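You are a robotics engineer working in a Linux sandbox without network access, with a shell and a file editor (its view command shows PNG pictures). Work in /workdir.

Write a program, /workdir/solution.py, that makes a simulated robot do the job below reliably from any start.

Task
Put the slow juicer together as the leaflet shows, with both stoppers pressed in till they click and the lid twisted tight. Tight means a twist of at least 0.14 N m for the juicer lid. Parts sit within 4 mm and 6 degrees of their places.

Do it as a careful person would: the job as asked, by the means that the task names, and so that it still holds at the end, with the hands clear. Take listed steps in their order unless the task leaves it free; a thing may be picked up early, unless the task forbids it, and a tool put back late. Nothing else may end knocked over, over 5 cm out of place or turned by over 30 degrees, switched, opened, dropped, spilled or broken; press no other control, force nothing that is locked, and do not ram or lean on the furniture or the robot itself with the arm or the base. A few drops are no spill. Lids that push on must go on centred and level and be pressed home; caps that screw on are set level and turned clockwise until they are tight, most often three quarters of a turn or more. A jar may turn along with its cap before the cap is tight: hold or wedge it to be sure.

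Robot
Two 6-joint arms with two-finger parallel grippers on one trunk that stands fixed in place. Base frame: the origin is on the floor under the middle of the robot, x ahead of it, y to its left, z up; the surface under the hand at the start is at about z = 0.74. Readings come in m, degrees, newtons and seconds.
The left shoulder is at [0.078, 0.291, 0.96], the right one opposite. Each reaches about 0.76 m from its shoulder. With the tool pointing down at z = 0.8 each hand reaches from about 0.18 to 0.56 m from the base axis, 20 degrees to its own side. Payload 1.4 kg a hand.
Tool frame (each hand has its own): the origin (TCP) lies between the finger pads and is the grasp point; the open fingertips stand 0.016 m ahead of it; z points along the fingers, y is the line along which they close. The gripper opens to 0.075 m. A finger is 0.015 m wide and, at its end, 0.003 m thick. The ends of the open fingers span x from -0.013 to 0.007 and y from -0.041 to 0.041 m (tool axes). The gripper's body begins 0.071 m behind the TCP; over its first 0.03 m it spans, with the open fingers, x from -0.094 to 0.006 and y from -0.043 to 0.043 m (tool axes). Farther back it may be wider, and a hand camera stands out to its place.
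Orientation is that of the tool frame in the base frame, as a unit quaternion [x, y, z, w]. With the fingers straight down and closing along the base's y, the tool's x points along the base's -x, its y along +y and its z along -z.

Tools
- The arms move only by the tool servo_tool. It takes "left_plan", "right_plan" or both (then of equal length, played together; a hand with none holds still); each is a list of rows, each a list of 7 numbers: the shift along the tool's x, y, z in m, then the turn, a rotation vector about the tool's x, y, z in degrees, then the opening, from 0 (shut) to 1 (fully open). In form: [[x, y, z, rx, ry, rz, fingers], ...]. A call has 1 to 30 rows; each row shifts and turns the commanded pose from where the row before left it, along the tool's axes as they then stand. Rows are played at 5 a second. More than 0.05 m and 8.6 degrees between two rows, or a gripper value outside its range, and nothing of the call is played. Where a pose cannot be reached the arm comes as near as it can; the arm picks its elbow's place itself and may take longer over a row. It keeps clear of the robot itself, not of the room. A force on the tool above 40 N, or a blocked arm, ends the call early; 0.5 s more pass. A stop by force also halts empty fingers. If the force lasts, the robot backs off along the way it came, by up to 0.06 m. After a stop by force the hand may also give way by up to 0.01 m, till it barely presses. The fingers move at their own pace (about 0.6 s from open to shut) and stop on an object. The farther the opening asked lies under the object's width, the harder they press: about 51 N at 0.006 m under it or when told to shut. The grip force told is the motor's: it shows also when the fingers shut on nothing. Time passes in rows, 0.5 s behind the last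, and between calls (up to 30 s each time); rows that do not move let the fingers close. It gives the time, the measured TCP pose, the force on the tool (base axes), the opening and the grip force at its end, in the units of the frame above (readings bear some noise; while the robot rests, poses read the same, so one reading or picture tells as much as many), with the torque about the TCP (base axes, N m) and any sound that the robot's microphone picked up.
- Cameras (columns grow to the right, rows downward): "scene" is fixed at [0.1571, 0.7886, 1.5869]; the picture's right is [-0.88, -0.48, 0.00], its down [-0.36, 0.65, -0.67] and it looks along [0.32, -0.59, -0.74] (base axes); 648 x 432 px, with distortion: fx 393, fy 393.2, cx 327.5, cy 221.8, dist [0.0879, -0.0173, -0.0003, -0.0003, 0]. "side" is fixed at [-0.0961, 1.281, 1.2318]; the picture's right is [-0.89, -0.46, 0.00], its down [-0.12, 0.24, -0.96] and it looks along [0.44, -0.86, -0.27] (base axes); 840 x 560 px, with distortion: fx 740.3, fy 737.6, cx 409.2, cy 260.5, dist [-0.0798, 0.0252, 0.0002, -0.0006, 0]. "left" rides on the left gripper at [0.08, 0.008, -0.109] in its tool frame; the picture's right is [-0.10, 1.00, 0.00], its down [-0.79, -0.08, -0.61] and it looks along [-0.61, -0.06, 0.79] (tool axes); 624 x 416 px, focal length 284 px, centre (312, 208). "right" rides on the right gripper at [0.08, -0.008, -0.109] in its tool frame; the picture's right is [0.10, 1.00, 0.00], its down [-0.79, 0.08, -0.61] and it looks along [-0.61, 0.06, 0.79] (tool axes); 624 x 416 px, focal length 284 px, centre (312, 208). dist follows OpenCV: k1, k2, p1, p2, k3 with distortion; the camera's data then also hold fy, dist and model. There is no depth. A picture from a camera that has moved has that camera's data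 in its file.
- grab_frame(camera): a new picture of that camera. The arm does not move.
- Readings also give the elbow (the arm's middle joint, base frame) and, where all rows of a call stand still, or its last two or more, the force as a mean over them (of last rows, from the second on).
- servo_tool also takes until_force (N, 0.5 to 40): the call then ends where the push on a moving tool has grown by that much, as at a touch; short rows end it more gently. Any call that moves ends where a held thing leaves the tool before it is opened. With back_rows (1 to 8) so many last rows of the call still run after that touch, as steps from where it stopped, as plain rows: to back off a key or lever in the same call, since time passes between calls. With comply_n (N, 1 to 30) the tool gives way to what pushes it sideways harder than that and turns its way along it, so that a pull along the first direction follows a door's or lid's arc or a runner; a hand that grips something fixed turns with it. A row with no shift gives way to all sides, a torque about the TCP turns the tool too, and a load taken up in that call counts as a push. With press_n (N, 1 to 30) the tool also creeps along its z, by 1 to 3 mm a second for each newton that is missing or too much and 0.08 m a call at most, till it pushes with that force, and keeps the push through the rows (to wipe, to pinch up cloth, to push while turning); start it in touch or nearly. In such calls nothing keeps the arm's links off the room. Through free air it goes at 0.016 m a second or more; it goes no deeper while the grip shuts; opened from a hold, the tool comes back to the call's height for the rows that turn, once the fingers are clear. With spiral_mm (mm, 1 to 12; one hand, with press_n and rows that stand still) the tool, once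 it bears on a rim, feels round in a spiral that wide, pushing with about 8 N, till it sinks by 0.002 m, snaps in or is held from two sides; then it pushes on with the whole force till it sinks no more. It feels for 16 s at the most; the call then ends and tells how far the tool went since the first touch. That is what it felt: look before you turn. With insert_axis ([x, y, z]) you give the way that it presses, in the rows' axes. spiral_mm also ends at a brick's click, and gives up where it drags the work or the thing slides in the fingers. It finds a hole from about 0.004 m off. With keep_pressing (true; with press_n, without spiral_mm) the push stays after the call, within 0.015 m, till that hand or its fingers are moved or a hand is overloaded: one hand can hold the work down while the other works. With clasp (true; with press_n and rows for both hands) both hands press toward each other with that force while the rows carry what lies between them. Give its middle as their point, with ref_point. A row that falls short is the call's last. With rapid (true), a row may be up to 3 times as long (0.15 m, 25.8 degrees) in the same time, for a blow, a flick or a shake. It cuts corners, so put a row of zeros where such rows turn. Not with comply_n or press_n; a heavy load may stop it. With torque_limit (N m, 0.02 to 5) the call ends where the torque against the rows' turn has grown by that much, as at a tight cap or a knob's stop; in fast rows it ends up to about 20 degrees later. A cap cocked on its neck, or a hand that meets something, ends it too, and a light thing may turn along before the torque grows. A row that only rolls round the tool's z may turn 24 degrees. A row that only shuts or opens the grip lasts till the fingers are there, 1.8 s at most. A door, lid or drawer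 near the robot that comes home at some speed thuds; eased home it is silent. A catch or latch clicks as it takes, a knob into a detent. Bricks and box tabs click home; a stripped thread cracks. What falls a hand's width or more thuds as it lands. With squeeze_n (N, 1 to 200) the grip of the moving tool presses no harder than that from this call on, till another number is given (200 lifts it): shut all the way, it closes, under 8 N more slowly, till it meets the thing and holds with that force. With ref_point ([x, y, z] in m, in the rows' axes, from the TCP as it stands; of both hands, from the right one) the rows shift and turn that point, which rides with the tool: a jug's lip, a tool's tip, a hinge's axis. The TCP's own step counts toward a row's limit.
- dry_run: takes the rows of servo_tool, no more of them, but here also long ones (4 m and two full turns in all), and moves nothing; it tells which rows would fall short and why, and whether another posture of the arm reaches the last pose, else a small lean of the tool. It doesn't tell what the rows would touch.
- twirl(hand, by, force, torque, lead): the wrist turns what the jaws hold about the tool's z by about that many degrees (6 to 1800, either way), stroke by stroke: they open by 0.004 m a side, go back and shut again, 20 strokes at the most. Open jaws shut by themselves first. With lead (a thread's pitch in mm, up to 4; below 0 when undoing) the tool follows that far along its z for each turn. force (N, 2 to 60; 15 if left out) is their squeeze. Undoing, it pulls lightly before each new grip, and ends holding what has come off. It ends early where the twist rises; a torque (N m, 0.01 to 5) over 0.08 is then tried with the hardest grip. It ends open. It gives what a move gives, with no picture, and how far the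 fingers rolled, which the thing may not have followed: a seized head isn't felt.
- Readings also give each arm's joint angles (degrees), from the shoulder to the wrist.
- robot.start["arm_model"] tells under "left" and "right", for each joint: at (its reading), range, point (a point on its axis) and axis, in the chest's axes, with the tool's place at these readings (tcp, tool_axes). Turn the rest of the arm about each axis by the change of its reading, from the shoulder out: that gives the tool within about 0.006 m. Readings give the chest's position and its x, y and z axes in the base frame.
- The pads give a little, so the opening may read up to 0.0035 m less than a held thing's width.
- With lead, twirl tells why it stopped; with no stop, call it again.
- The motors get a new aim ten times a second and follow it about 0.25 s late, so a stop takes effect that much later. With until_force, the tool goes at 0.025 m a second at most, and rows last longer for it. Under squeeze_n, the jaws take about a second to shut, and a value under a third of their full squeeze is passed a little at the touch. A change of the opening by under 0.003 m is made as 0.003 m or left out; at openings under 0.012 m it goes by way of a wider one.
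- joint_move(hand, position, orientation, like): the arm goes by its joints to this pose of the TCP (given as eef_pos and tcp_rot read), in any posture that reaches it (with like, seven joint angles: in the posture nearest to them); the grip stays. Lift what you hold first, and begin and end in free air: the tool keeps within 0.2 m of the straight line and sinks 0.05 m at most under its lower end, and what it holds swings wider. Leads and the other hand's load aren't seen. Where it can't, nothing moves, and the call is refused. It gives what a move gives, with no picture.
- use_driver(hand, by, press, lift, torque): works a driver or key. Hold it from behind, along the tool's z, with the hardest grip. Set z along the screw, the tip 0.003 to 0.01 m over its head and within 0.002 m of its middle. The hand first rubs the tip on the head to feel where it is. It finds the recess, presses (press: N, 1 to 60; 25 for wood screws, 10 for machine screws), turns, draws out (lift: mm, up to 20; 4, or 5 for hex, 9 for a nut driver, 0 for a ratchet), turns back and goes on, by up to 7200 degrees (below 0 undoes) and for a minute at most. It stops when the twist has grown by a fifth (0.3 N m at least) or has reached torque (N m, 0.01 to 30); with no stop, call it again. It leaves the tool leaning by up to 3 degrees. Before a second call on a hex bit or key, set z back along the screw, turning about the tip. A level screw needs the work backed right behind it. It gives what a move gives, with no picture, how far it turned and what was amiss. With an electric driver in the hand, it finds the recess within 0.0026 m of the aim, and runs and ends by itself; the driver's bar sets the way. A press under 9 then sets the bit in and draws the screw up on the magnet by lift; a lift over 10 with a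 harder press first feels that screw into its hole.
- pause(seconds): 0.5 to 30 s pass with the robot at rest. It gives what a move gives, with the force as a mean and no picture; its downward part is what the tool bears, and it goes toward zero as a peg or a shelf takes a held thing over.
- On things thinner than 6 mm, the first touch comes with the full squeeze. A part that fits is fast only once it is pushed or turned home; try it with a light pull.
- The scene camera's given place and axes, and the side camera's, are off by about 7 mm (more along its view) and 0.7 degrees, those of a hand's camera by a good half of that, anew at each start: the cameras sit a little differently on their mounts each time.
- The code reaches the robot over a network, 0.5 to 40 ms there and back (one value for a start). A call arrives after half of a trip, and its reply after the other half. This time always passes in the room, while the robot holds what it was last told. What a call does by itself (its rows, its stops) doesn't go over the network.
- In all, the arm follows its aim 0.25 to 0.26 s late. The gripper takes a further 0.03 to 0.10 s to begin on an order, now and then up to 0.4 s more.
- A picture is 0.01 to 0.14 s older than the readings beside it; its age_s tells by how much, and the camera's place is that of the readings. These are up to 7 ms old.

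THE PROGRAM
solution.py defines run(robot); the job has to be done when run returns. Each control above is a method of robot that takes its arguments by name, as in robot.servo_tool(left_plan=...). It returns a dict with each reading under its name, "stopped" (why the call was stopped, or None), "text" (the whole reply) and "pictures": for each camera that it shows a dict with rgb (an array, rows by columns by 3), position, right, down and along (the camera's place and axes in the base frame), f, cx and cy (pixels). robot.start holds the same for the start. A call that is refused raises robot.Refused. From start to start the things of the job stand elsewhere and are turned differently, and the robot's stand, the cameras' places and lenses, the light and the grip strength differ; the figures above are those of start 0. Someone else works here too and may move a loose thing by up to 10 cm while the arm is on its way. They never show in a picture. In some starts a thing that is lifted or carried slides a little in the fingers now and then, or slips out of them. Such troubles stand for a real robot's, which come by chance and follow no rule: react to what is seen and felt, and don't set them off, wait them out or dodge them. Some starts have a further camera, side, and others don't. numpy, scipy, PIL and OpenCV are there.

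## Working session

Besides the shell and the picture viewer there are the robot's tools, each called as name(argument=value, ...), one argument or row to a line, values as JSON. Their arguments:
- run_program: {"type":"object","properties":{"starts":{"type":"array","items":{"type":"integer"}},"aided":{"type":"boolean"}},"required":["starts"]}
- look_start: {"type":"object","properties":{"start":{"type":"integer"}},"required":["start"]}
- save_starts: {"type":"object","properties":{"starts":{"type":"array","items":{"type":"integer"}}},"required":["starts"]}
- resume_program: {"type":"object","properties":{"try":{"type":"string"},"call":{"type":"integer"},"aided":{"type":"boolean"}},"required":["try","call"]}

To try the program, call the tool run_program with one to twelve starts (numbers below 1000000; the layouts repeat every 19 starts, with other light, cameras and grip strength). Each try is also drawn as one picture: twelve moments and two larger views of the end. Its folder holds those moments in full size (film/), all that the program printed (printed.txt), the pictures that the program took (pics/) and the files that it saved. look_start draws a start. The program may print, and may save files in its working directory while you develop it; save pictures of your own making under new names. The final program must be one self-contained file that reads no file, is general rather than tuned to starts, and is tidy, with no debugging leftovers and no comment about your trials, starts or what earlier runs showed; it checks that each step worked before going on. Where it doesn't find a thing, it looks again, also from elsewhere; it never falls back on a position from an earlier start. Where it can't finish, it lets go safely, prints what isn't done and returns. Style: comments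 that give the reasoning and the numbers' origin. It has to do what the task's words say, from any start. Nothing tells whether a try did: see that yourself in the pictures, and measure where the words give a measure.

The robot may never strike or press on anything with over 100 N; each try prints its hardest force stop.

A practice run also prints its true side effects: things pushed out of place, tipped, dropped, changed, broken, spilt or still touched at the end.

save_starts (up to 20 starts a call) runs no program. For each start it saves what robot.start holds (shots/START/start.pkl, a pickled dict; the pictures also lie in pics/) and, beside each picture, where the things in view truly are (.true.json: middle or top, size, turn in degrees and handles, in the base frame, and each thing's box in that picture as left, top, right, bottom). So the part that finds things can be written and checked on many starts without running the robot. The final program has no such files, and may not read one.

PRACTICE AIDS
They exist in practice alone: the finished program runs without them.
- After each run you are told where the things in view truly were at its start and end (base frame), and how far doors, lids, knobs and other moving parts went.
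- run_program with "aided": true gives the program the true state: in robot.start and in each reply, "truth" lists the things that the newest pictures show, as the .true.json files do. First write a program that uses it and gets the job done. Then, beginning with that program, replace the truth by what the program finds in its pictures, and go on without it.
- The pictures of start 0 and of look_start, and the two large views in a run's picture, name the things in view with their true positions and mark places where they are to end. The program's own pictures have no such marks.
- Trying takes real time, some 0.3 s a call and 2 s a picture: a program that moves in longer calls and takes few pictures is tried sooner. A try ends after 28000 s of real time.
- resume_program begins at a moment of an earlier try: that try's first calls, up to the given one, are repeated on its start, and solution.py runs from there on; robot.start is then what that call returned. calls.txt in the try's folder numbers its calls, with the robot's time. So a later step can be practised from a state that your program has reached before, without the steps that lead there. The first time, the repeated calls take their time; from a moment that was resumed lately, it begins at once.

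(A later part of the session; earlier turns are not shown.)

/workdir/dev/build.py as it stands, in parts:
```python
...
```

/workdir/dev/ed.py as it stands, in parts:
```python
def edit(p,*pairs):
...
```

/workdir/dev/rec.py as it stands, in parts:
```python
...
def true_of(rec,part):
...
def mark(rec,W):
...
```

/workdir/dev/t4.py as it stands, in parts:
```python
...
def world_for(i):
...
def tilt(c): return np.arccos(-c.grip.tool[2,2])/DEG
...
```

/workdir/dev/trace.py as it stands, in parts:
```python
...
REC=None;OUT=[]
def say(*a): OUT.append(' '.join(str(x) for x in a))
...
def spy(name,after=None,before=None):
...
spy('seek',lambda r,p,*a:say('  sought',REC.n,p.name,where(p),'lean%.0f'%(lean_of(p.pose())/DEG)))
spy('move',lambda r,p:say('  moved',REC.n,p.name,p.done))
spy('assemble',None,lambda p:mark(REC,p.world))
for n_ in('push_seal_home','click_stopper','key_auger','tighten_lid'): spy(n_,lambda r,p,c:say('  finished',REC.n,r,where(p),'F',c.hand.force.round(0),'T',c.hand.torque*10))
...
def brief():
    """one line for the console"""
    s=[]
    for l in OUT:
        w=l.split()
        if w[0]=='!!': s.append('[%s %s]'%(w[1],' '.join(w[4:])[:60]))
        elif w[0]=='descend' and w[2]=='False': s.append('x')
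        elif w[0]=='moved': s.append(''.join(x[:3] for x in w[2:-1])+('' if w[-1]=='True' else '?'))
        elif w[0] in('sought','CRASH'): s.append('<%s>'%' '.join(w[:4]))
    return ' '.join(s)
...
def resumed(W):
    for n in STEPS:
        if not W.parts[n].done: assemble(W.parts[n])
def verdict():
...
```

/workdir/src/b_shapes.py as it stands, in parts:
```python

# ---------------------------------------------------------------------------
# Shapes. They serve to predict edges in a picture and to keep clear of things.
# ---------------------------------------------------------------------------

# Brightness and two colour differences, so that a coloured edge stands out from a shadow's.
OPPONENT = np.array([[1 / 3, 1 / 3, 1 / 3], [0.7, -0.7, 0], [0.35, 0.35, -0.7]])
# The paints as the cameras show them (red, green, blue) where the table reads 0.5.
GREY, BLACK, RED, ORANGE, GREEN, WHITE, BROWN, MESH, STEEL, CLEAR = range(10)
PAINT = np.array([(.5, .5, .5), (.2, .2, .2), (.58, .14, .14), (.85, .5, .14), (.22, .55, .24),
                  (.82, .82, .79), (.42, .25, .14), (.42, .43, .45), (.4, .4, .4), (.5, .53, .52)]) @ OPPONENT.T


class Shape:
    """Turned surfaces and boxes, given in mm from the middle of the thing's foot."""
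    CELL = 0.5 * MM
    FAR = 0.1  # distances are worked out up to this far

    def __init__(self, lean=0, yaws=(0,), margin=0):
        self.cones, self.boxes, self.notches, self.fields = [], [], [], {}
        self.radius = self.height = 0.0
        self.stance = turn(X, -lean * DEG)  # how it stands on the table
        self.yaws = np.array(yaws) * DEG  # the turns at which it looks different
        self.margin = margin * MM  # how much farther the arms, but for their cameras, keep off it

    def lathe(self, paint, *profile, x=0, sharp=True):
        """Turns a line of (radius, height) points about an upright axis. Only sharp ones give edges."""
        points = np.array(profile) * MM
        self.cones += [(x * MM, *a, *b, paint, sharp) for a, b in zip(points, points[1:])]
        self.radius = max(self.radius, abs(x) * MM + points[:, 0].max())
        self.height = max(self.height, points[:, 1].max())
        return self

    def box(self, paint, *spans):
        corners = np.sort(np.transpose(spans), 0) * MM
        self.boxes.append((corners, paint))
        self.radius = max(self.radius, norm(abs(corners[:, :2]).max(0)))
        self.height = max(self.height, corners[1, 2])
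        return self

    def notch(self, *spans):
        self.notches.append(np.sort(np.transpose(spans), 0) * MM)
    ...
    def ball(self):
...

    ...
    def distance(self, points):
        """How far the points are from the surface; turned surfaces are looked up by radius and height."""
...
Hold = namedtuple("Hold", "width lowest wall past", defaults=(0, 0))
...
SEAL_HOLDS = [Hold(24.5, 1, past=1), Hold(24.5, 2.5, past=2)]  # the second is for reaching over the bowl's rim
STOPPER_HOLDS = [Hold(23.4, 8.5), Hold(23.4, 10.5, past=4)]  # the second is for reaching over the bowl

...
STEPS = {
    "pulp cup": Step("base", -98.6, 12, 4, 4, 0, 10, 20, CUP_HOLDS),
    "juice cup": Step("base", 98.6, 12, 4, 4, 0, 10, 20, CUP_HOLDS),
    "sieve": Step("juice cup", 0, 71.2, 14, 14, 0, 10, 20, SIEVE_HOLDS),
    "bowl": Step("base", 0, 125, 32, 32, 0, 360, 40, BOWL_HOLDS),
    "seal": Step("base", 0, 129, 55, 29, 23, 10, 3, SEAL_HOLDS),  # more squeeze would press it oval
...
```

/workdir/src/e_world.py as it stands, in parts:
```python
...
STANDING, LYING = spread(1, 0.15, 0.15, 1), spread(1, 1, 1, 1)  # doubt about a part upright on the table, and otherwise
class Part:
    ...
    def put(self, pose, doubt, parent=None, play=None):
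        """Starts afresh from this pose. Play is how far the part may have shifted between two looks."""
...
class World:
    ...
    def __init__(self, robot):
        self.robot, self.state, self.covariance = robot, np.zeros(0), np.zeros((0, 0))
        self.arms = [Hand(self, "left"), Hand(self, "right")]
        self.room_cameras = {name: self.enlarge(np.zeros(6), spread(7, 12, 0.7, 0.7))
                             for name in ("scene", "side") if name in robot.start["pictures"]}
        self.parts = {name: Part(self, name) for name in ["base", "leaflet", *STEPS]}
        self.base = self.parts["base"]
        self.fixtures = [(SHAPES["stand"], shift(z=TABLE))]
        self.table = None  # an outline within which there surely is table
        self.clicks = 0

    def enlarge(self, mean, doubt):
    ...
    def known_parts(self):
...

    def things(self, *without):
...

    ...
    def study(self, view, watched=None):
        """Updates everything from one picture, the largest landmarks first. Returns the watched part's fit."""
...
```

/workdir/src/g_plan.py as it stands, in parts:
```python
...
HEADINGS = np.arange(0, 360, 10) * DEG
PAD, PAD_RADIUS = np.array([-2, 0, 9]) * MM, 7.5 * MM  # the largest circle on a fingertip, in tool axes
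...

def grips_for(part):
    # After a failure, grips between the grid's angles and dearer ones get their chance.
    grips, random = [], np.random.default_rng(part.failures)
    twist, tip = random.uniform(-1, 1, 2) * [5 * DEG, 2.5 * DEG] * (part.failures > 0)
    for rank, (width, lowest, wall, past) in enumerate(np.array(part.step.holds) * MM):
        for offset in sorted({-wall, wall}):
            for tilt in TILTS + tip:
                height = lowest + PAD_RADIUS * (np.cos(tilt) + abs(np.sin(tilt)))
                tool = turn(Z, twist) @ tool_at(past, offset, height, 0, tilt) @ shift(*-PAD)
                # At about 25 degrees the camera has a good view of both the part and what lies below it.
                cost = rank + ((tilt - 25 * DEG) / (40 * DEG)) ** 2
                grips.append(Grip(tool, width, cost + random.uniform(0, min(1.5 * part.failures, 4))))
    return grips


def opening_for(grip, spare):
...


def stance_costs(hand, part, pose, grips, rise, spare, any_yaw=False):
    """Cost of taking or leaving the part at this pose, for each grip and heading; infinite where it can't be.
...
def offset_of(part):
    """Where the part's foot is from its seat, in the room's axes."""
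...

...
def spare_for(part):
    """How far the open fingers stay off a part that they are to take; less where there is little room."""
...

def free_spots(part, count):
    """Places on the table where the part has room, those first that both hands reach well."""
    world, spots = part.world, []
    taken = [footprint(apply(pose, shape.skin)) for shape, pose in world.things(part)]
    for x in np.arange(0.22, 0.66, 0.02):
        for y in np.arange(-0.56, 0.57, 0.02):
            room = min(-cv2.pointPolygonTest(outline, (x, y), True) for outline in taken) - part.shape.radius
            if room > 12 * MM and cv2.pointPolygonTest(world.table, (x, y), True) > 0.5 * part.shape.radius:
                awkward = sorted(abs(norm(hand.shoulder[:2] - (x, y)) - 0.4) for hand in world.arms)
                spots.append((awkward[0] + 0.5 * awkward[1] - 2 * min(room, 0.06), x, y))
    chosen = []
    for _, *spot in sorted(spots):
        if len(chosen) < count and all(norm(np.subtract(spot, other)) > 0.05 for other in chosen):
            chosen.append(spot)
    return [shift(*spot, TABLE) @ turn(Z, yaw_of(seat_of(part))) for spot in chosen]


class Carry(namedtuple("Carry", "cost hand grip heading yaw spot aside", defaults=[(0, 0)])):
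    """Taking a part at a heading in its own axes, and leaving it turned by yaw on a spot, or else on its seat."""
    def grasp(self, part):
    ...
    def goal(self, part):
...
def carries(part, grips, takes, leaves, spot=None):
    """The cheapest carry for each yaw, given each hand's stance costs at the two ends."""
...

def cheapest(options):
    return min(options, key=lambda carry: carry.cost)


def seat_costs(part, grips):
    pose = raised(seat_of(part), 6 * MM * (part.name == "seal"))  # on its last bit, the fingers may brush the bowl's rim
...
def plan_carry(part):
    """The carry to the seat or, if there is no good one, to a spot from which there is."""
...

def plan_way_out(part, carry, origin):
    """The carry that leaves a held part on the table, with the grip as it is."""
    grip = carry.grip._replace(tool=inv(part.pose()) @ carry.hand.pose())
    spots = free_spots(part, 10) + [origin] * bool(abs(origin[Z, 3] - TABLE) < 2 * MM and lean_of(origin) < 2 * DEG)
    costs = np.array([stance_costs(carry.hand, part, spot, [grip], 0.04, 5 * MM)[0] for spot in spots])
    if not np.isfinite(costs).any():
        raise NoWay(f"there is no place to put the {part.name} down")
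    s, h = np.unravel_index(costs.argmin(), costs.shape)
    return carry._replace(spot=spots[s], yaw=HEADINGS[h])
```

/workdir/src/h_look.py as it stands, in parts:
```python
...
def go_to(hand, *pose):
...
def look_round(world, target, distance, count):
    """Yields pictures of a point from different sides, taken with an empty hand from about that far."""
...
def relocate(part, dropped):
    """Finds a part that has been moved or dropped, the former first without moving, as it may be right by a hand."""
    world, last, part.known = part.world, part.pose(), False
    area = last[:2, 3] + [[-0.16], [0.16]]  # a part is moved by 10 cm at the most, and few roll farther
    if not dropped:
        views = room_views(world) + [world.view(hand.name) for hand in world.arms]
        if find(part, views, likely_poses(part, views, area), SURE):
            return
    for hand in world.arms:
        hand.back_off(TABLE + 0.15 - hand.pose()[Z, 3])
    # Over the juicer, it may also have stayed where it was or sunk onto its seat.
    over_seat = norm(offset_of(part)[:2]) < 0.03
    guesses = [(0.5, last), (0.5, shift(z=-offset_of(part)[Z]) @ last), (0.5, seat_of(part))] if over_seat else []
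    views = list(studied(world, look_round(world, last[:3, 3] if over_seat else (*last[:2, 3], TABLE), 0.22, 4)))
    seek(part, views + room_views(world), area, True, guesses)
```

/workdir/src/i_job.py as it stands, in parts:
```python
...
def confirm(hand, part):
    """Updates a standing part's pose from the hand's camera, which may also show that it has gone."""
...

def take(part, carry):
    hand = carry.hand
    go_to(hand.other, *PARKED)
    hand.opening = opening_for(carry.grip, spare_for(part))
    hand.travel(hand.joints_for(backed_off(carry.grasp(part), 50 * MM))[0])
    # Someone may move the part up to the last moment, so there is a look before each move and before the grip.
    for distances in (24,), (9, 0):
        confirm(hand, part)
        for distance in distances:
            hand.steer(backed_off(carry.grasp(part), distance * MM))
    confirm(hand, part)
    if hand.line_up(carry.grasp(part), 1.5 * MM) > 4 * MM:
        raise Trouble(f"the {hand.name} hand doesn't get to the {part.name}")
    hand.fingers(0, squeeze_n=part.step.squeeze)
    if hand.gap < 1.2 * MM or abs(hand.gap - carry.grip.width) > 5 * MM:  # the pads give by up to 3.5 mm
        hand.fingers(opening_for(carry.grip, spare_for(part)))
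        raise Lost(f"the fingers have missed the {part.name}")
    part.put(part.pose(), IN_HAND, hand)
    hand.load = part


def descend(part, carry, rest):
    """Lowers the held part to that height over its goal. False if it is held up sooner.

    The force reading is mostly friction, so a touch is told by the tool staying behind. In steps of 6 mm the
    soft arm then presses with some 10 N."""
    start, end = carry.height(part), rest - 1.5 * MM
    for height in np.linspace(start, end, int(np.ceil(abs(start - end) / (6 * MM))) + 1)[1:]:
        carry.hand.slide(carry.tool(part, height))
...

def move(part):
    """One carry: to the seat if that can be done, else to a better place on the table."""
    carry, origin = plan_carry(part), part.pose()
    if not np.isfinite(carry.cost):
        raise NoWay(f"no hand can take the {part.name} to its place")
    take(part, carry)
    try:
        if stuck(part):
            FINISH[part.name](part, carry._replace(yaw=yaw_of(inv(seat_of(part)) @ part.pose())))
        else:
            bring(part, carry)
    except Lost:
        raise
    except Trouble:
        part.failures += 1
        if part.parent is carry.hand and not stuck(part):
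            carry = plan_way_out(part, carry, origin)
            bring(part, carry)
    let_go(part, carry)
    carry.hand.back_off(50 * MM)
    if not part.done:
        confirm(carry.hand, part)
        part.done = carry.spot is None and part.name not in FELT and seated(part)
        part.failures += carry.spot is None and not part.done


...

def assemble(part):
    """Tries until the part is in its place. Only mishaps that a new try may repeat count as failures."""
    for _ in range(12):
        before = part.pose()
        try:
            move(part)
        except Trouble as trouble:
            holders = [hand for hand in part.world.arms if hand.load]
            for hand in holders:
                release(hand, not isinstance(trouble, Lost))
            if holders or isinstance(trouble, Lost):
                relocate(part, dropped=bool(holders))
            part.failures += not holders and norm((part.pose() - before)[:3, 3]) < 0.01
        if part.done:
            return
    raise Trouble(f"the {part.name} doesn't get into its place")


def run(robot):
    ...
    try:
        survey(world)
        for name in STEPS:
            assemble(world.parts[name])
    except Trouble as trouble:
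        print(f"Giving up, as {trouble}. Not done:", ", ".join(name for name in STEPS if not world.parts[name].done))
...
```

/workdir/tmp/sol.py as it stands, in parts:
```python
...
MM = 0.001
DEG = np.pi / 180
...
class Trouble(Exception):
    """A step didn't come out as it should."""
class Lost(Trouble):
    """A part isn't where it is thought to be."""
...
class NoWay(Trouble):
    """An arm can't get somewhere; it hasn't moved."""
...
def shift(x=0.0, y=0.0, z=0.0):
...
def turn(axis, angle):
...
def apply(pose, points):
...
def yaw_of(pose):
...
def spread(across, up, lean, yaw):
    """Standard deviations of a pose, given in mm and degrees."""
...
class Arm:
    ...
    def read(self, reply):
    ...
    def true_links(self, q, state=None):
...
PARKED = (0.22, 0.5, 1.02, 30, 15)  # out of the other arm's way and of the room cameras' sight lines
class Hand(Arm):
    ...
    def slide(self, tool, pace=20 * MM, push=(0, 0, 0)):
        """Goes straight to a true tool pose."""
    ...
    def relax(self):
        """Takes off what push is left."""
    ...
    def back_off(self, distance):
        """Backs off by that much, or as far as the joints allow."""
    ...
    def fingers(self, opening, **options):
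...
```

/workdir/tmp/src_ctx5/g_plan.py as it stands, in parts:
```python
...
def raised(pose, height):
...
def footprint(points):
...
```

View /workdir/tmp/a.png

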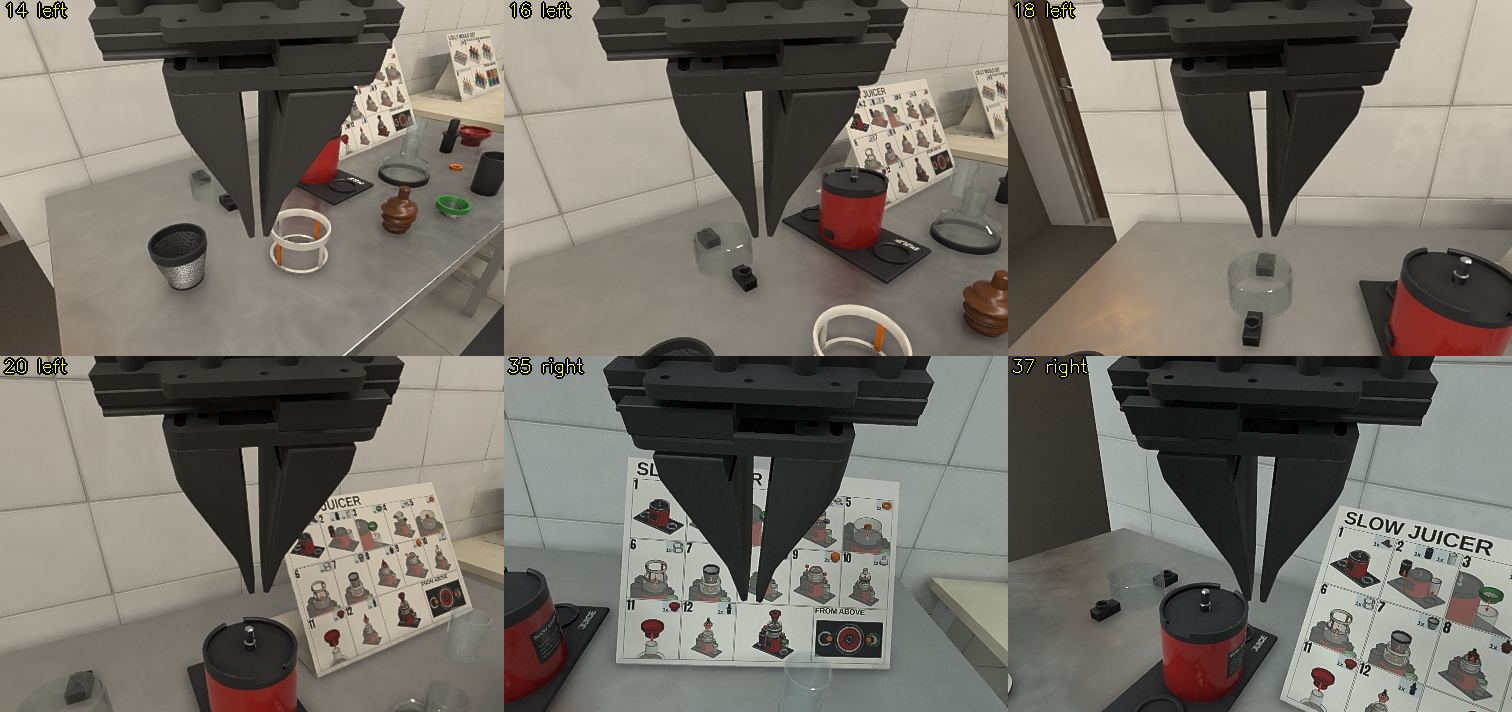

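```bash
cd /workdir; cp -r src tmp/src_ctx8_start; cd dev; cat ed.py; python3 - <<'E'
from ed import *
edit('../src/b_shapes.py','''STOPPER_HOLDS = [''','''RING_HOLDS = [Hold(4, 11.5, wall=29.4)]  # the low rings on the base's tray
STOPPER_HOLDS = [''')
edit('../src/g_plan.py','''def grips_for(part):
''','''def grips_for(part):
    holds = part.step.holds if part.step else RING_HOLDS
''','np.array(part.step.holds) * MM','np.array(holds) * MM',
'''def free_spots(part, count):
    """Places on the table where the part has room, those first that both hands reach well."""
    world, spots = part.world, []
    taken = [footprint(apply(pose, shape.skin)) for shape, pose in world.things(part)]
''','''def free_spots(part, count):
    """Places on the table where the part has room, those first that both hands reach well."""
    world, spots = part.world, []
    taken = [footprint(apply(pose, shape.skin)) for shape, pose in world.things(part)] + world.reserved
''',
'''def plan_way_out(''','''def plan_aside(part):
    """The carry to any free spot."""
    grips, hands = grips_for(part), part.world.arms
    here = [stance_costs(hand, part, part.pose(), grips, 0.04, 9 * MM) for hand in hands]
    options = []
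    for spot in free_spots(part, 4):
        there = [stance_costs(hand, part, spot, grips, 0.04, 9 * MM, any_yaw=True) for hand in hands]
        options += carries(part, grips, here, there, spot)
    return cheapest(options)


def plan_way_out(''')
edit('../src/e_world.py','''        self.clicks = 0
''','''        self.reserved = []  # outlines on the table that have to stay free
        self.clicks = 0
''')
edit('../src/i_job.py','''def take(part, carry):
    hand = carry.hand
    go_to(hand.other, *PARKED)
    hand.opening = opening_for(carry.grip, spare_for(part))
''','''def approach(part, carry, spare):
    """Brings the open hand to where it is to grip."""
    hand = carry.hand
    go_to(hand.other, *PARKED)
    hand.opening = opening_for(carry.grip, spare)
''','''        raise Trouble(f"the {hand.name} hand doesn't get to the {part.name}")
    hand.fingers(0, squeeze_n=part.step.squeeze)
    if hand.gap < 1.2 * MM or abs(hand.gap - carry.grip.width) > 5 * MM:  # the pads give by up to 3.5 mm
        hand.fingers(opening_for(carry.grip, spare_for(part)))
        raise Lost(f"the fingers have missed the {part.name}")
''','''        raise Trouble(f"the {hand.name} hand doesn't get to the {part.name}")


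def shut_on(part, carry, squeeze):
    hand, opening = carry.hand, carry.hand.opening
    hand.fingers(0, squeeze_n=squeeze)
    if hand.gap < 1.2 * MM or abs(hand.gap - carry.grip.width) > 5 * MM:  # the pads give by up to 3.5 mm
        hand.fingers(opening)
        raise Lost(f"the fingers have missed the {part.name}")


def take(part, carry):
    hand = carry.hand
    approach(part, carry, spare_for(part))
    shut_on(part, carry, part.step.squeeze)
''')
s=open('../src/i_job.py').read()
i=s.index('# ---------------------------------------------------------------------------\n# The job.')
open('../src/i_job.py','w').write(s[:i].rstrip()+'\n\n');open('../src/k_run.py','w').write('\n'+s[i:])
open('../src/j_base.py','w').write('''
# ---------------------------------------------------------------------------
# Drawing the base nearer, where it stands so that the arms can't reach all its seats.
# ---------------------------------------------------------------------------

RING = 98.6 * MM  # from the base's middle to that of either cup's ring
# How far the pulp cup's seat, the shaft and the juice cup's seat may be from the nearer shoulder. Beyond that
# the arms' geometry leaves no grip that both takes a flat part off the table and sets it on its seat.
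REACH = np.array([0.61, 0.597, 0.61])
Draw = namedtuple("Draw", "cost side way moves in_way")  # the moves are the base's poses in its present axes


def overreach(world, poses):
    """By how much the worst seat is too far off, for these poses of the base."""
    seats = apply(poses, [(-RING, 0, 0), (0, 0, 0), (RING, 0, 0)])[..., :2]
    shoulders = [hand.true_links(hand.q)[0][:2, 3] for hand in world.arms]
    return (np.min([norm(seats - shoulder, axis=-1) for shoulder in shoulders], 0) - REACH).max(-1)


def dragged(side, way):
    """The base's moves, a centimetre apart, as one of its rings is drawn that way.

    Friction makes it follow like a trailer whose axle lies 115 mm beyond its middle."""
    moves = [np.eye(4)]
    for _ in range(16):
        ring, axle = apply(moves[-1], [(side * RING, 0, 0), (-side * 115 * MM, 0, 0)])
        swing = np.cross(ring - axle, 0.01 * way)[Z] / norm(ring - axle) ** 2
        moves.append(shift(*ring + 0.01 * way) @ turn(Z, swing) @ shift(*-ring) @ moves[-1])
    return np.array(moves)


def plan_draw(world):
    """The shortest pull that brings all seats 2 cm within reach, and the parts that have to make way for it."""
    base, options = world.base, []
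    others = [part for part in world.known_parts() if part is not base]
    skins = [apply(inv(base.pose()) @ part.pose(), part.shape.skin) for part in others]
    points, starts = np.vstack(skins), np.cumsum([0] + [len(skin) for skin in skins[:-1]])
    for side in -1, 1:
        for angle in np.arange(-100, 101, 10) * DEG:  # pushed rather than pulled, it would jack-knife
            way, in_way = side * turn(Z, angle)[:3, X], set()
            moves = dragged(side, way)
            gaps = np.array([np.minimum.reduceat(base.shape.distance(apply(inv(m), points)), starts) for m in moves])
            for k in range(1, len(moves)):
                in_way |= {part for part, gap, first in zip(others, gaps[k], gaps[0]) if gap < min(0.02, first - 2 * MM)}
                if abs(yaw_of(moves[k])) > 20 * DEG or any(part.step is None for part in in_way):
                    break
                cost = 5 * max(overreach(world, base.pose() @ moves[k]) + 0.02, 0) + 0.01 * k + 0.05 * len(in_way)
                options.append(Draw(cost, side, way, moves[:k + 1], [part for part in others if part in in_way]))
    return cheapest(options)


def plan_pinch(base, draw):
    """The grip on the ring's wall that has room all the way, best with the fingers closing along the pull."""
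    grips, ring, options = grips_for(base), shift(draw.side * RING), []
    tools = ring @ turn(Z, HEADINGS) @ np.array([grip.tool for grip in grips])[:, None]
    for hand in base.world.arms:
        costs = np.array([[grip.cost] for grip in grips]) + 2 * (1 - abs(tools[..., :3, Y] @ draw.way))
        for k in 0, len(draw.moves) // 2, -1:
            # The fingertips all but touch the tray, so their room is judged a centimetre higher.
            pose = raised(base.pose() @ draw.moves[k] @ ring, 0.01)
            costs += stance_costs(hand, base if k else None, pose, grips, 0, 8 * MM, any_yaw=True)
        g, h = np.unravel_index(costs.argmin(), costs.shape)
        options.append(Carry(costs[g, h], hand, grips[g]._replace(tool=tools[g, h]), 0, 0, None))
    return cheapest(options)


def pull(base, draw):
    """Slides the base along the table. The force grows till it follows; it takes about 18 N."""
    carry = plan_pinch(base, draw)
    hand, force, reached = carry.hand, 11, 0
    approach(base, carry, 8 * MM)
    hand.slide(carry.grasp(base), push=(0, 0, -3))  # down onto the tray, as the ring is only 6 mm high
    shut_on(base, carry, 60)
    poses, way = base.pose() @ draw.moves, base.pose()[:3, :3] @ draw.way
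    tools = poses @ inv(poses[0]) @ hand.pose()
    try:
        while reached < len(tools) - 1 and force < 40 and hand.gap > 1.2 * MM:
            hand.slide(tools[reached + 1], pace=6 * MM, push=force * way - [0, 0, 1])
            nearest = norm(tools[:, :3, 3] - hand.pose()[:3, 3], axis=1).argmin()
            force, reached = force + 3 * (nearest <= reached), max(nearest, reached)
    finally:
        hand.relax()
        base.put(poses[norm(tools[:, :3, 3] - hand.pose()[:3, 3], axis=1).argmin()], spread(7, 0.15, 0.15, 4), play=STANDING)
        hand.fingers(opening_for(carry.grip, 8 * MM))
    hand.back_off(50 * MM)
    confirm(hand, base)
    for view in look_round(base.world, apply(base.pose(), base.shape.ball()[0]), 0.2, 3):
        base.world.study(view)


def bring_within_reach(world):
    base = world.base
    for _ in range(4):
        if overreach(world, base.pose()) < 0:
            return
        try:
            draw = plan_draw(world)
            world.reserved = [footprint(apply(base.pose() @ draw.moves, base.shape.skin).reshape(-1, 3))]
            for part in draw.in_way:
                persist(part, plan_aside)
            pull(base, draw)
        except Lost:
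            relocate(base, dropped=False)
        except Trouble:
            base.failures += 1
        world.reserved = []

''')
edit('../src/g_plan.py','''def cheapest(options):
    return min(options, key=lambda carry: carry.cost)
''','''def cheapest(options):
    if not options:
        raise NoWay("there is no room on the table")
    return min(options, key=lambda option: option.cost)
''')
edit('../src/i_job.py','''    hand = carry.hand
    go_to(hand.other, *PARKED)
''','''    hand = carry.hand
    if not np.isfinite(carry.cost):
        raise NoWay(f"no hand can take the {part.name} to its place")
    go_to(hand.other, *PARKED)
''')
edit('../src/k_run.py','''def move(part):
    """One carry: to the seat if that can be done, else to a better place on the table."""
    carry, origin = plan_carry(part), part.pose()
    if not np.isfinite(carry.cost):
        raise NoWay(f"no hand can take the {part.name} to its place")
''','''def move(part, carry):
    """One carry, to the seat or to another place on the table."""
    origin = part.pose()
''','''def assemble(part):
    """Tries until the part is in its place. Only mishaps that a new try may repeat count as failures."""
''','''def persist(part, plan):
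    """Carries a part by that plan till it is in its place, or aside. Mishaps that may repeat count as failures."""
''','''            move(part)
''','''            move(part, plan(part))
            if plan is plan_aside:
                return
''','''        for name in STEPS:
            assemble(world.parts[name])
''','''        bring_within_reach(world)
        for name in STEPS:
            persist(world.parts[name], plan_carry)
''')
edit('../src/h_look.py','''    over_seat = norm(offset_of(part)[:2]) < 0.03
''','''    over_seat = part.step and norm(offset_of(part)[:2]) < 0.03
''')
edit('trace.py',"spy('move',lambda r,p:","spy('move',lambda r,p,c:","spy('assemble',None,lambda p:mark(REC,p.world))","""spy('persist',None,lambda p,f:mark(REC,p.world))
spy('bring_within_reach',None,lambda w:mark(REC,w))
spy('plan_aside',lambda c,p:say('==',REC.n,p.name,c.hand.name,'aside cost%.1f'%c.cost,c.spot[:2,3]*1000))
spy('plan_draw',lambda d,w:say('==',REC.n,'draw side',d.side,d.way,len(d.moves)-1,[p.name for p in d.in_way],'over%.0f'%(overreach(w,w.base.pose())*1000)))
spy('pull',lambda r,b,d:say('  pulled',REC.n,b.pose()[:2,3]*1000,'%.0f'%(yaw_of(b.pose())/DEG),'over%.0f'%(overreach(b.world,b.pose())*1000),REC.truth and [true_of(REC,b)[k] for k in('centre','yaw')]))""",
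"""    for n in STEPS:
        if not W.parts[n].done: assemble(W.parts[n])""","""    if not W.parts['pulp cup'].done: bring_within_reach(W)
    for n in STEPS:
        if not W.parts[n].done: persist(W.parts[n],plan_carry)""","elif w[0] in('sought','CRASH')","elif w[0] in('sought','CRASH','pulled')")
E
cat > t30.py <<'E'
from t4 import *
for a in sys.argv[1:]:
    i,dx,dy,dw=(list(map(int,a.split(',')))+[0,0,0])[:4];W=world_for(i);W.base.put(shift(dx*MM,dy*MM)@W.base.pose()@turn(Z,dw*DEG),STANDING);b=W.base
    for _ in range(3):
        print(a,'over %.0f'%(overreach(W,b.pose())*1000))
        if overreach(W,b.pose())<0: break
        t0=time.time();d=plan_draw(W);print(' ',d.cost,d.side,d.way,len(d.moves)-1,[p.name for p in d.in_way],'%.1fs'%(time.time()-t0))
        W.reserved=[footprint(apply(b.pose()@d.moves,b.shape.skin).reshape(-1,3))]
        for p in d.in_way: c=plan_aside(p);print('  aside',p.name,c.cost,c.hand.name,c.spot[:2,3]);p.put(c.goal(p),STANDING)
        c=plan_pinch(b,d);print('  pinch',c.cost,c.hand.name,tilt(c),apply(c.grip.tool,PAD)*1000);b.put(b.pose()@d.moves[-1],STANDING);print('  ->',b.pose()[:2,3]*1000,yaw_of(b.pose())/DEG)
E
OMP_NUM_THREADS=1 timeout 550 python3 t30.py 15 1 9,25 0,15 10,20,-10 3,30,-20
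```

```text
def edit(p,*pairs):
    p='/workdir/'+p;s=open(p).read()
    for a,b in zip(pairs[::2],pairs[1::2]):
        assert s.count(a)==1,(p,a,s.count(a))
        s=s.replace(a,b)
    open(p,'w').write(s)
def swap(p,start,end,new):
    p='/workdir/'+p;s=open(p).read();assert s.count(start)==1,(start,s.count(start));a=s.index(start);b=s.index(end,a+1) if end else len(s)
    open(p,'w').write(s[:a]+new+s[b:])Traceback (most recent call last):
  File "<stdin>", line 2, in <module>
  File "/workdir/dev/ed.py", line 2, in edit
    p='/workdir/'+p;s=open(p).read()
                      ~~~~^^^
FileNotFoundError: [Errno 2] No such file or directory: '/workdir/../src/b_shapes.py'
Traceback (most recent call last):
  File "/workdir/dev/t30.py", line 5, in <module>
    print(a,'over %.0f'%(overreach(W,b.pose())*1000))
                         ^^^^^^^^^
NameError: name 'overreach' is not defined
```

```bash
d=$(ls -td /tmp/bash_jobs.$UID/*/ | head -3); for x in $d; do echo $x; ls $x; done
```

```text
/tmp/bash_jobs.1000/5c673b28c4ea/
pid
stderr
stdout
waiter
/tmp/bash_jobs.1000/49ee50d551b8/
pid
rc
stderr
stdout
waiter
```

```bash
cd /workdir/dev; python3 - <<'E'
from ed import *
edit('src/b_shapes.py','''STOPPER_HOLDS = [''','''RING_HOLDS = [Hold(4, 11.5, wall=29.4)]  # the low rings on the base's tray
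STOPPER_HOLDS = [''')
edit('src/g_plan.py','''def grips_for(part):
''','''def grips_for(part):
    holds = part.step.holds if part.step else RING_HOLDS
''','np.array(part.step.holds) * MM','np.array(holds) * MM',
'''for shape, pose in world.things(part)]
''','''for shape, pose in world.things(part)] + world.reserved
''',
'''def plan_way_out(''','''def plan_aside(part):
    """The carry to any free spot."""
    grips, hands = grips_for(part), part.world.arms
    here = [stance_costs(hand, part, part.pose(), grips, 0.04, 9 * MM) for hand in hands]
    options = []
    for spot in free_spots(part, 4):
        there = [stance_costs(hand, part, spot, grips, 0.04, 9 * MM, any_yaw=True) for hand in hands]
        options += carries(part, grips, here, there, spot)
    return cheapest(options)


def plan_way_out(''','''def cheapest(options):
    return min(options, key=lambda carry: carry.cost)
''','''def cheapest(options):
    if not options:
        raise NoWay("there is no room on the table")
    return min(options, key=lambda option: option.cost)
''')
edit('src/e_world.py','''        self.clicks = 0
''','''        self.reserved = []  # outlines on the table that have to stay free
        self.clicks = 0
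''')
edit('src/i_job.py','''def take(part, carry):
    hand = carry.hand
    go_to(hand.other, *PARKED)
    hand.opening = opening_for(carry.grip, spare_for(part))
''','''def approach(part, carry, spare):
    """Brings the open hand to where it is to grip."""
    hand = carry.hand
    if not np.isfinite(carry.cost):
        raise NoWay(f"no hand can take the {part.name} to its place")
    go_to(hand.other, *PARKED)
    hand.opening = opening_for(carry.grip, spare)
''','''    hand.fingers(0, squeeze_n=part.step.squeeze)
    if hand.gap < 1.2 * MM or abs(hand.gap - carry.grip.width) > 5 * MM:  # the pads give by up to 3.5 mm
        hand.fingers(opening_for(carry.grip, spare_for(part)))
        raise Lost(f"the fingers have missed the {part.name}")
''','''

def shut_on(part, carry, squeeze):
    hand, opening = carry.hand, carry.hand.opening
    hand.fingers(0, squeeze_n=squeeze)
    if hand.gap < 1.2 * MM or abs(hand.gap - carry.grip.width) > 5 * MM:  # the pads give by up to 3.5 mm
        hand.fingers(opening)
        raise Lost(f"the fingers have missed the {part.name}")


def take(part, carry):
    hand = carry.hand
    approach(part, carry, spare_for(part))
    shut_on(part, carry, part.step.squeeze)
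''')
s=open('../src/i_job.py').read()
i=s.index('# ---------------------------------------------------------------------------\n# The job.')
open('../src/i_job.py','w').write(s[:i].rstrip()+'\n\n');open('../src/k_run.py','w').write('\n'+s[i:])
open('../src/j_base.py','w').write('''
# ---------------------------------------------------------------------------
# Drawing the base nearer, where it stands so that the arms can't reach all its seats.
# ---------------------------------------------------------------------------

RING = 98.6 * MM  # from the base's middle to that of either cup's ring
# How far the pulp cup's seat, the shaft and the juice cup's seat may be from the nearer shoulder. Beyond that
# the arms' geometry leaves no grip that both takes a flat part off the table and sets it on its seat.
REACH = np.array([0.61, 0.597, 0.61])
Draw = namedtuple("Draw", "cost side way moves in_way")  # way and moves are in the base's present axes


def overreach(world, poses):
    """By how much the worst seat is too far off, for these poses of the base."""
    seats = apply(poses, [(-RING, 0, 0), (0, 0, 0), (RING, 0, 0)])[..., :2]
    shoulders = [hand.true_links(hand.q)[0][:2, 3] for hand in world.arms]
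    return (np.min([norm(seats - shoulder, axis=-1) for shoulder in shoulders], 0) - REACH).max(-1)


def dragged(side, way):
    """The base's moves, a centimetre apart, as one of its rings is drawn that way.

    Friction makes it follow like a trailer whose axle lies 115 mm beyond its middle."""
    moves = [np.eye(4)]
    for _ in range(16):
        ring, axle = apply(moves[-1], [(side * RING, 0, 0), (-side * 115 * MM, 0, 0)])
        swing = np.cross(ring - axle, 0.01 * way)[Z] / norm(ring - axle) ** 2
        moves.append(shift(*ring + 0.01 * way) @ turn(Z, swing) @ shift(*-ring) @ moves[-1])
    return np.array(moves)


def plan_draw(world):
    """The shortest pull that brings all seats 2 cm within reach, and the parts that have to make way for it."""
    base, options = world.base, []
    others = [part for part in world.known_parts() if part is not base]
    skins = [apply(inv(base.pose()) @ part.pose(), part.shape.skin) for part in others]
    points, starts = np.vstack(skins), np.cumsum([0] + [len(skin) for skin in skins[:-1]])
    for side in -1, 1:
        for angle in np.arange(-100, 101, 10) * DEG:  # pushed rather than pulled, it would jack-knife
            way = side * turn(Z, angle)[:3, X]
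            moves = dragged(side, way)
            gaps = np.array([np.minimum.reduceat(base.shape.distance(apply(inv(m), points)), starts) for m in moves])
            met = np.minimum.accumulate(gaps) < np.minimum(0.02, gaps[0] - 2 * MM)
            for k in range(1, len(moves)):
                in_way = [others[i] for i in np.flatnonzero(met[k])]
                if abs(yaw_of(moves[k])) > 20 * DEG or any(part.step is None for part in in_way):
                    break
                cost = 5 * max(overreach(world, base.pose() @ moves[k]) + 0.02, 0) + 0.01 * k + 0.05 * len(in_way)
                options.append(Draw(cost, side, way, moves[:k + 1], in_way))
    return cheapest(options)


def plan_pinch(base, draw):
    """The grip on the ring's wall that has room all the way, best with the fingers closing along the pull."""
    grips, ring, options = grips_for(base), shift(draw.side * RING), []
    tools = ring @ turn(Z, HEADINGS) @ np.array([grip.tool for grip in grips])[:, None]
    for hand in base.world.arms:
        costs = np.array([[grip.cost] for grip in grips]) + 2 * (1 - abs(tools[..., :3, Y] @ draw.way))
        for k in 0, len(draw.moves) // 2, -1:
            # The fingertips all but touch the tray, so their room is judged a centimetre higher.
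            pose = raised(base.pose() @ draw.moves[k] @ ring, 0.01)
            costs += stance_costs(hand, base if k else None, pose, grips, 0, 8 * MM, any_yaw=True)
        g, h = np.unravel_index(costs.argmin(), costs.shape)
        options.append(Carry(costs[g, h], hand, grips[g]._replace(tool=tools[g, h]), 0, 0, None))
    return cheapest(options)


def pull(base, draw):
    """Slides the base along the table. The force grows till it follows; that takes about 18 N."""
    carry = plan_pinch(base, draw)
    hand, force, reached = carry.hand, 11, 0
    approach(base, carry, 8 * MM)
    hand.slide(carry.grasp(base), push=(0, 0, -3))  # down onto the tray, as the ring is only 6 mm high
    shut_on(base, carry, 60)
    poses, way = base.pose() @ draw.moves, base.pose()[:3, :3] @ draw.way
    tools = poses @ inv(poses[0]) @ hand.pose()
    with suppress(Trouble):
        while reached < len(tools) - 1 and force < 40 and hand.gap > 1.2 * MM:
            hand.slide(tools[reached + 1], pace=6 * MM, push=force * way - [0, 0, 1])
            nearest = norm(tools[:, :3, 3] - hand.pose()[:3, 3], axis=1).argmin()
            force, reached = force + 3 * (nearest <= reached), max(nearest, reached)
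    hand.relax()
    nearest = norm(tools[:, :3, 3] - hand.pose()[:3, 3], axis=1).argmin()
    base.put(poses[nearest], spread(7, 0.15, 0.15, 4), play=STANDING)
    hand.fingers(opening_for(carry.grip, 8 * MM))
    hand.back_off(50 * MM)
    confirm(hand, base)
    for view in look_round(base.world, apply(base.pose(), base.shape.ball()[0]), 0.2, 3):
        base.world.study(view)


def bring_within_reach(world):
    base = world.base
    for _ in range(4):
        if overreach(world, base.pose()) < 0:
            return
        try:
            draw = plan_draw(world)
            world.reserved = [footprint(apply(base.pose() @ draw.moves, base.shape.skin).reshape(-1, 3))]
            for part in draw.in_way:
                persist(part, plan_aside)
            pull(base, draw)
        except Lost:
            relocate(base, dropped=False)
        except Trouble:
            base.failures += 1
        world.reserved = []

''')
edit('src/k_run.py','''def move(part):
    """One carry: to the seat if that can be done, else to a better place on the table."""
    carry, origin = plan_carry(part), part.pose()
    if not np.isfinite(carry.cost):
        raise NoWay(f"no hand can take the {part.name} to its place")
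''','''def move(part, carry):
    """One carry, to the seat or to another place on the table."""
    origin = part.pose()
''','''def assemble(part):
    """Tries until the part is in its place. Only mishaps that a new try may repeat count as failures."""
''','''def persist(part, plan):
    """Carries a part by that plan till it is in its place, or aside. Mishaps that may repeat count as failures."""
''','''            move(part)
''','''            move(part, plan(part))
            if plan is plan_aside:
                return
''','''        for name in STEPS:
            assemble(world.parts[name])
''','''        bring_within_reach(world)
        for name in STEPS:
            persist(world.parts[name], plan_carry)
''')
edit('src/h_look.py','''    over_seat = norm(offset_of(part)[:2]) < 0.03
''','''    over_seat = part.step and norm(offset_of(part)[:2]) < 0.03
''')
edit('dev/trace.py',"spy('move',lambda r,p:","spy('move',lambda r,p,c:","spy('assemble',None,lambda p:mark(REC,p.world))","""spy('persist',None,lambda p,f:mark(REC,p.world))
spy('bring_within_reach',None,lambda w:mark(REC,w))
spy('plan_aside',lambda c,p:say('==',REC.n,p.name,c.hand.name,'aside cost%.1f'%c.cost,c.spot[:2,3]*1000))
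spy('plan_draw',lambda d,w:say('==',REC.n,'draw side',d.side,d.way,len(d.moves)-1,[p.name for p in d.in_way],'over%.0f'%(overreach(w,w.base.pose())*1000)))
spy('pull',lambda r,b,d:say('  pulled',REC.n,b.pose()[:2,3]*1000,'%.0f'%(yaw_of(b.pose())/DEG),'over%.0f'%(overreach(b.world,b.pose())*1000),REC.truth and [true_of(REC,b)[k] for k in('centre','yaw')]))""",
"""    for n in STEPS:
        if not W.parts[n].done: assemble(W.parts[n])""","""    if not W.parts['pulp cup'].done: bring_within_reach(W)
    for n in STEPS:
        if not W.parts[n].done: persist(W.parts[n],plan_carry)""","elif w[0] in('sought','CRASH')","elif w[0] in('sought','CRASH','pulled')")
E
OMP_NUM_THREADS=1 timeout 550 python3 t30.py 15 1 9,25 0,15 10,20,-10 3,30,-20
```

```text
15 over 98
  0.18 -1 [-0.9  0.3 -0. ] 13 ['auger'] 0.6s
  aside auger 0.23561553907330274 right [ 0.4 -0.1]
  pinch 0.7718383144431896 right 25.000000000000004 [-124.1   14.7   21.5]
  -> [497.1  68.6] -8.19289908543411
15 over -22
1 over 8
  0.08380915662395612 -1 [-1. -0. -0.] 3 ['sieve'] 0.6s
  aside sieve 0.20723603574180777 right [ 0.5 -0.2]
  pinch 1.0064346397325281 right 25.000000000000004 [-126.2   10.1   21.5]
  -> [520.1  98.4] 5.0
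1 over -19
9,25 over 12
  0.05 1 [ 0.3 -0.9  0. ] 5 [] 0.6s
  pinch 1.980965899862148 right 35.00000000000002 [113.3  25.5  21.9]
  -> [568.7 -29.3] -102.13781833303757
9,25 over -21
0,15 over 5
  0.03 1 [-0.2 -1.   0. ] 3 [] 0.6s
  pinch 1.5072557450182382 right 50.0 [ 79.7 -22.5  22.1]
  -> [587.6 146.4] -87.97530532504997
0,15 over -22
10,20,-10 over 11
  0.04 -1 [-0.8  0.6 -0. ] 4 [] 0.6s
  pinch 0.7673424045964863 right 35.00000000000002 [-121.1   18.9   21.9]
  -> [536.6 171.7] -1.5247461064481616
10,20,-10 over -20
3,30,-20 over 24
  0.09888177456905609 1 [0. 1. 0.] 7 [] 0.6s
  pinch 2.422091083603685 left 35.00000000000002 [127.6  -5.1  21.9]
  -> [583.6  44.1] 99.51389783438384
3,30,-20 over -14
```

```bash
cd /workdir; python3 dev/build.py aid rec trace
```

```text
2106 lines
```

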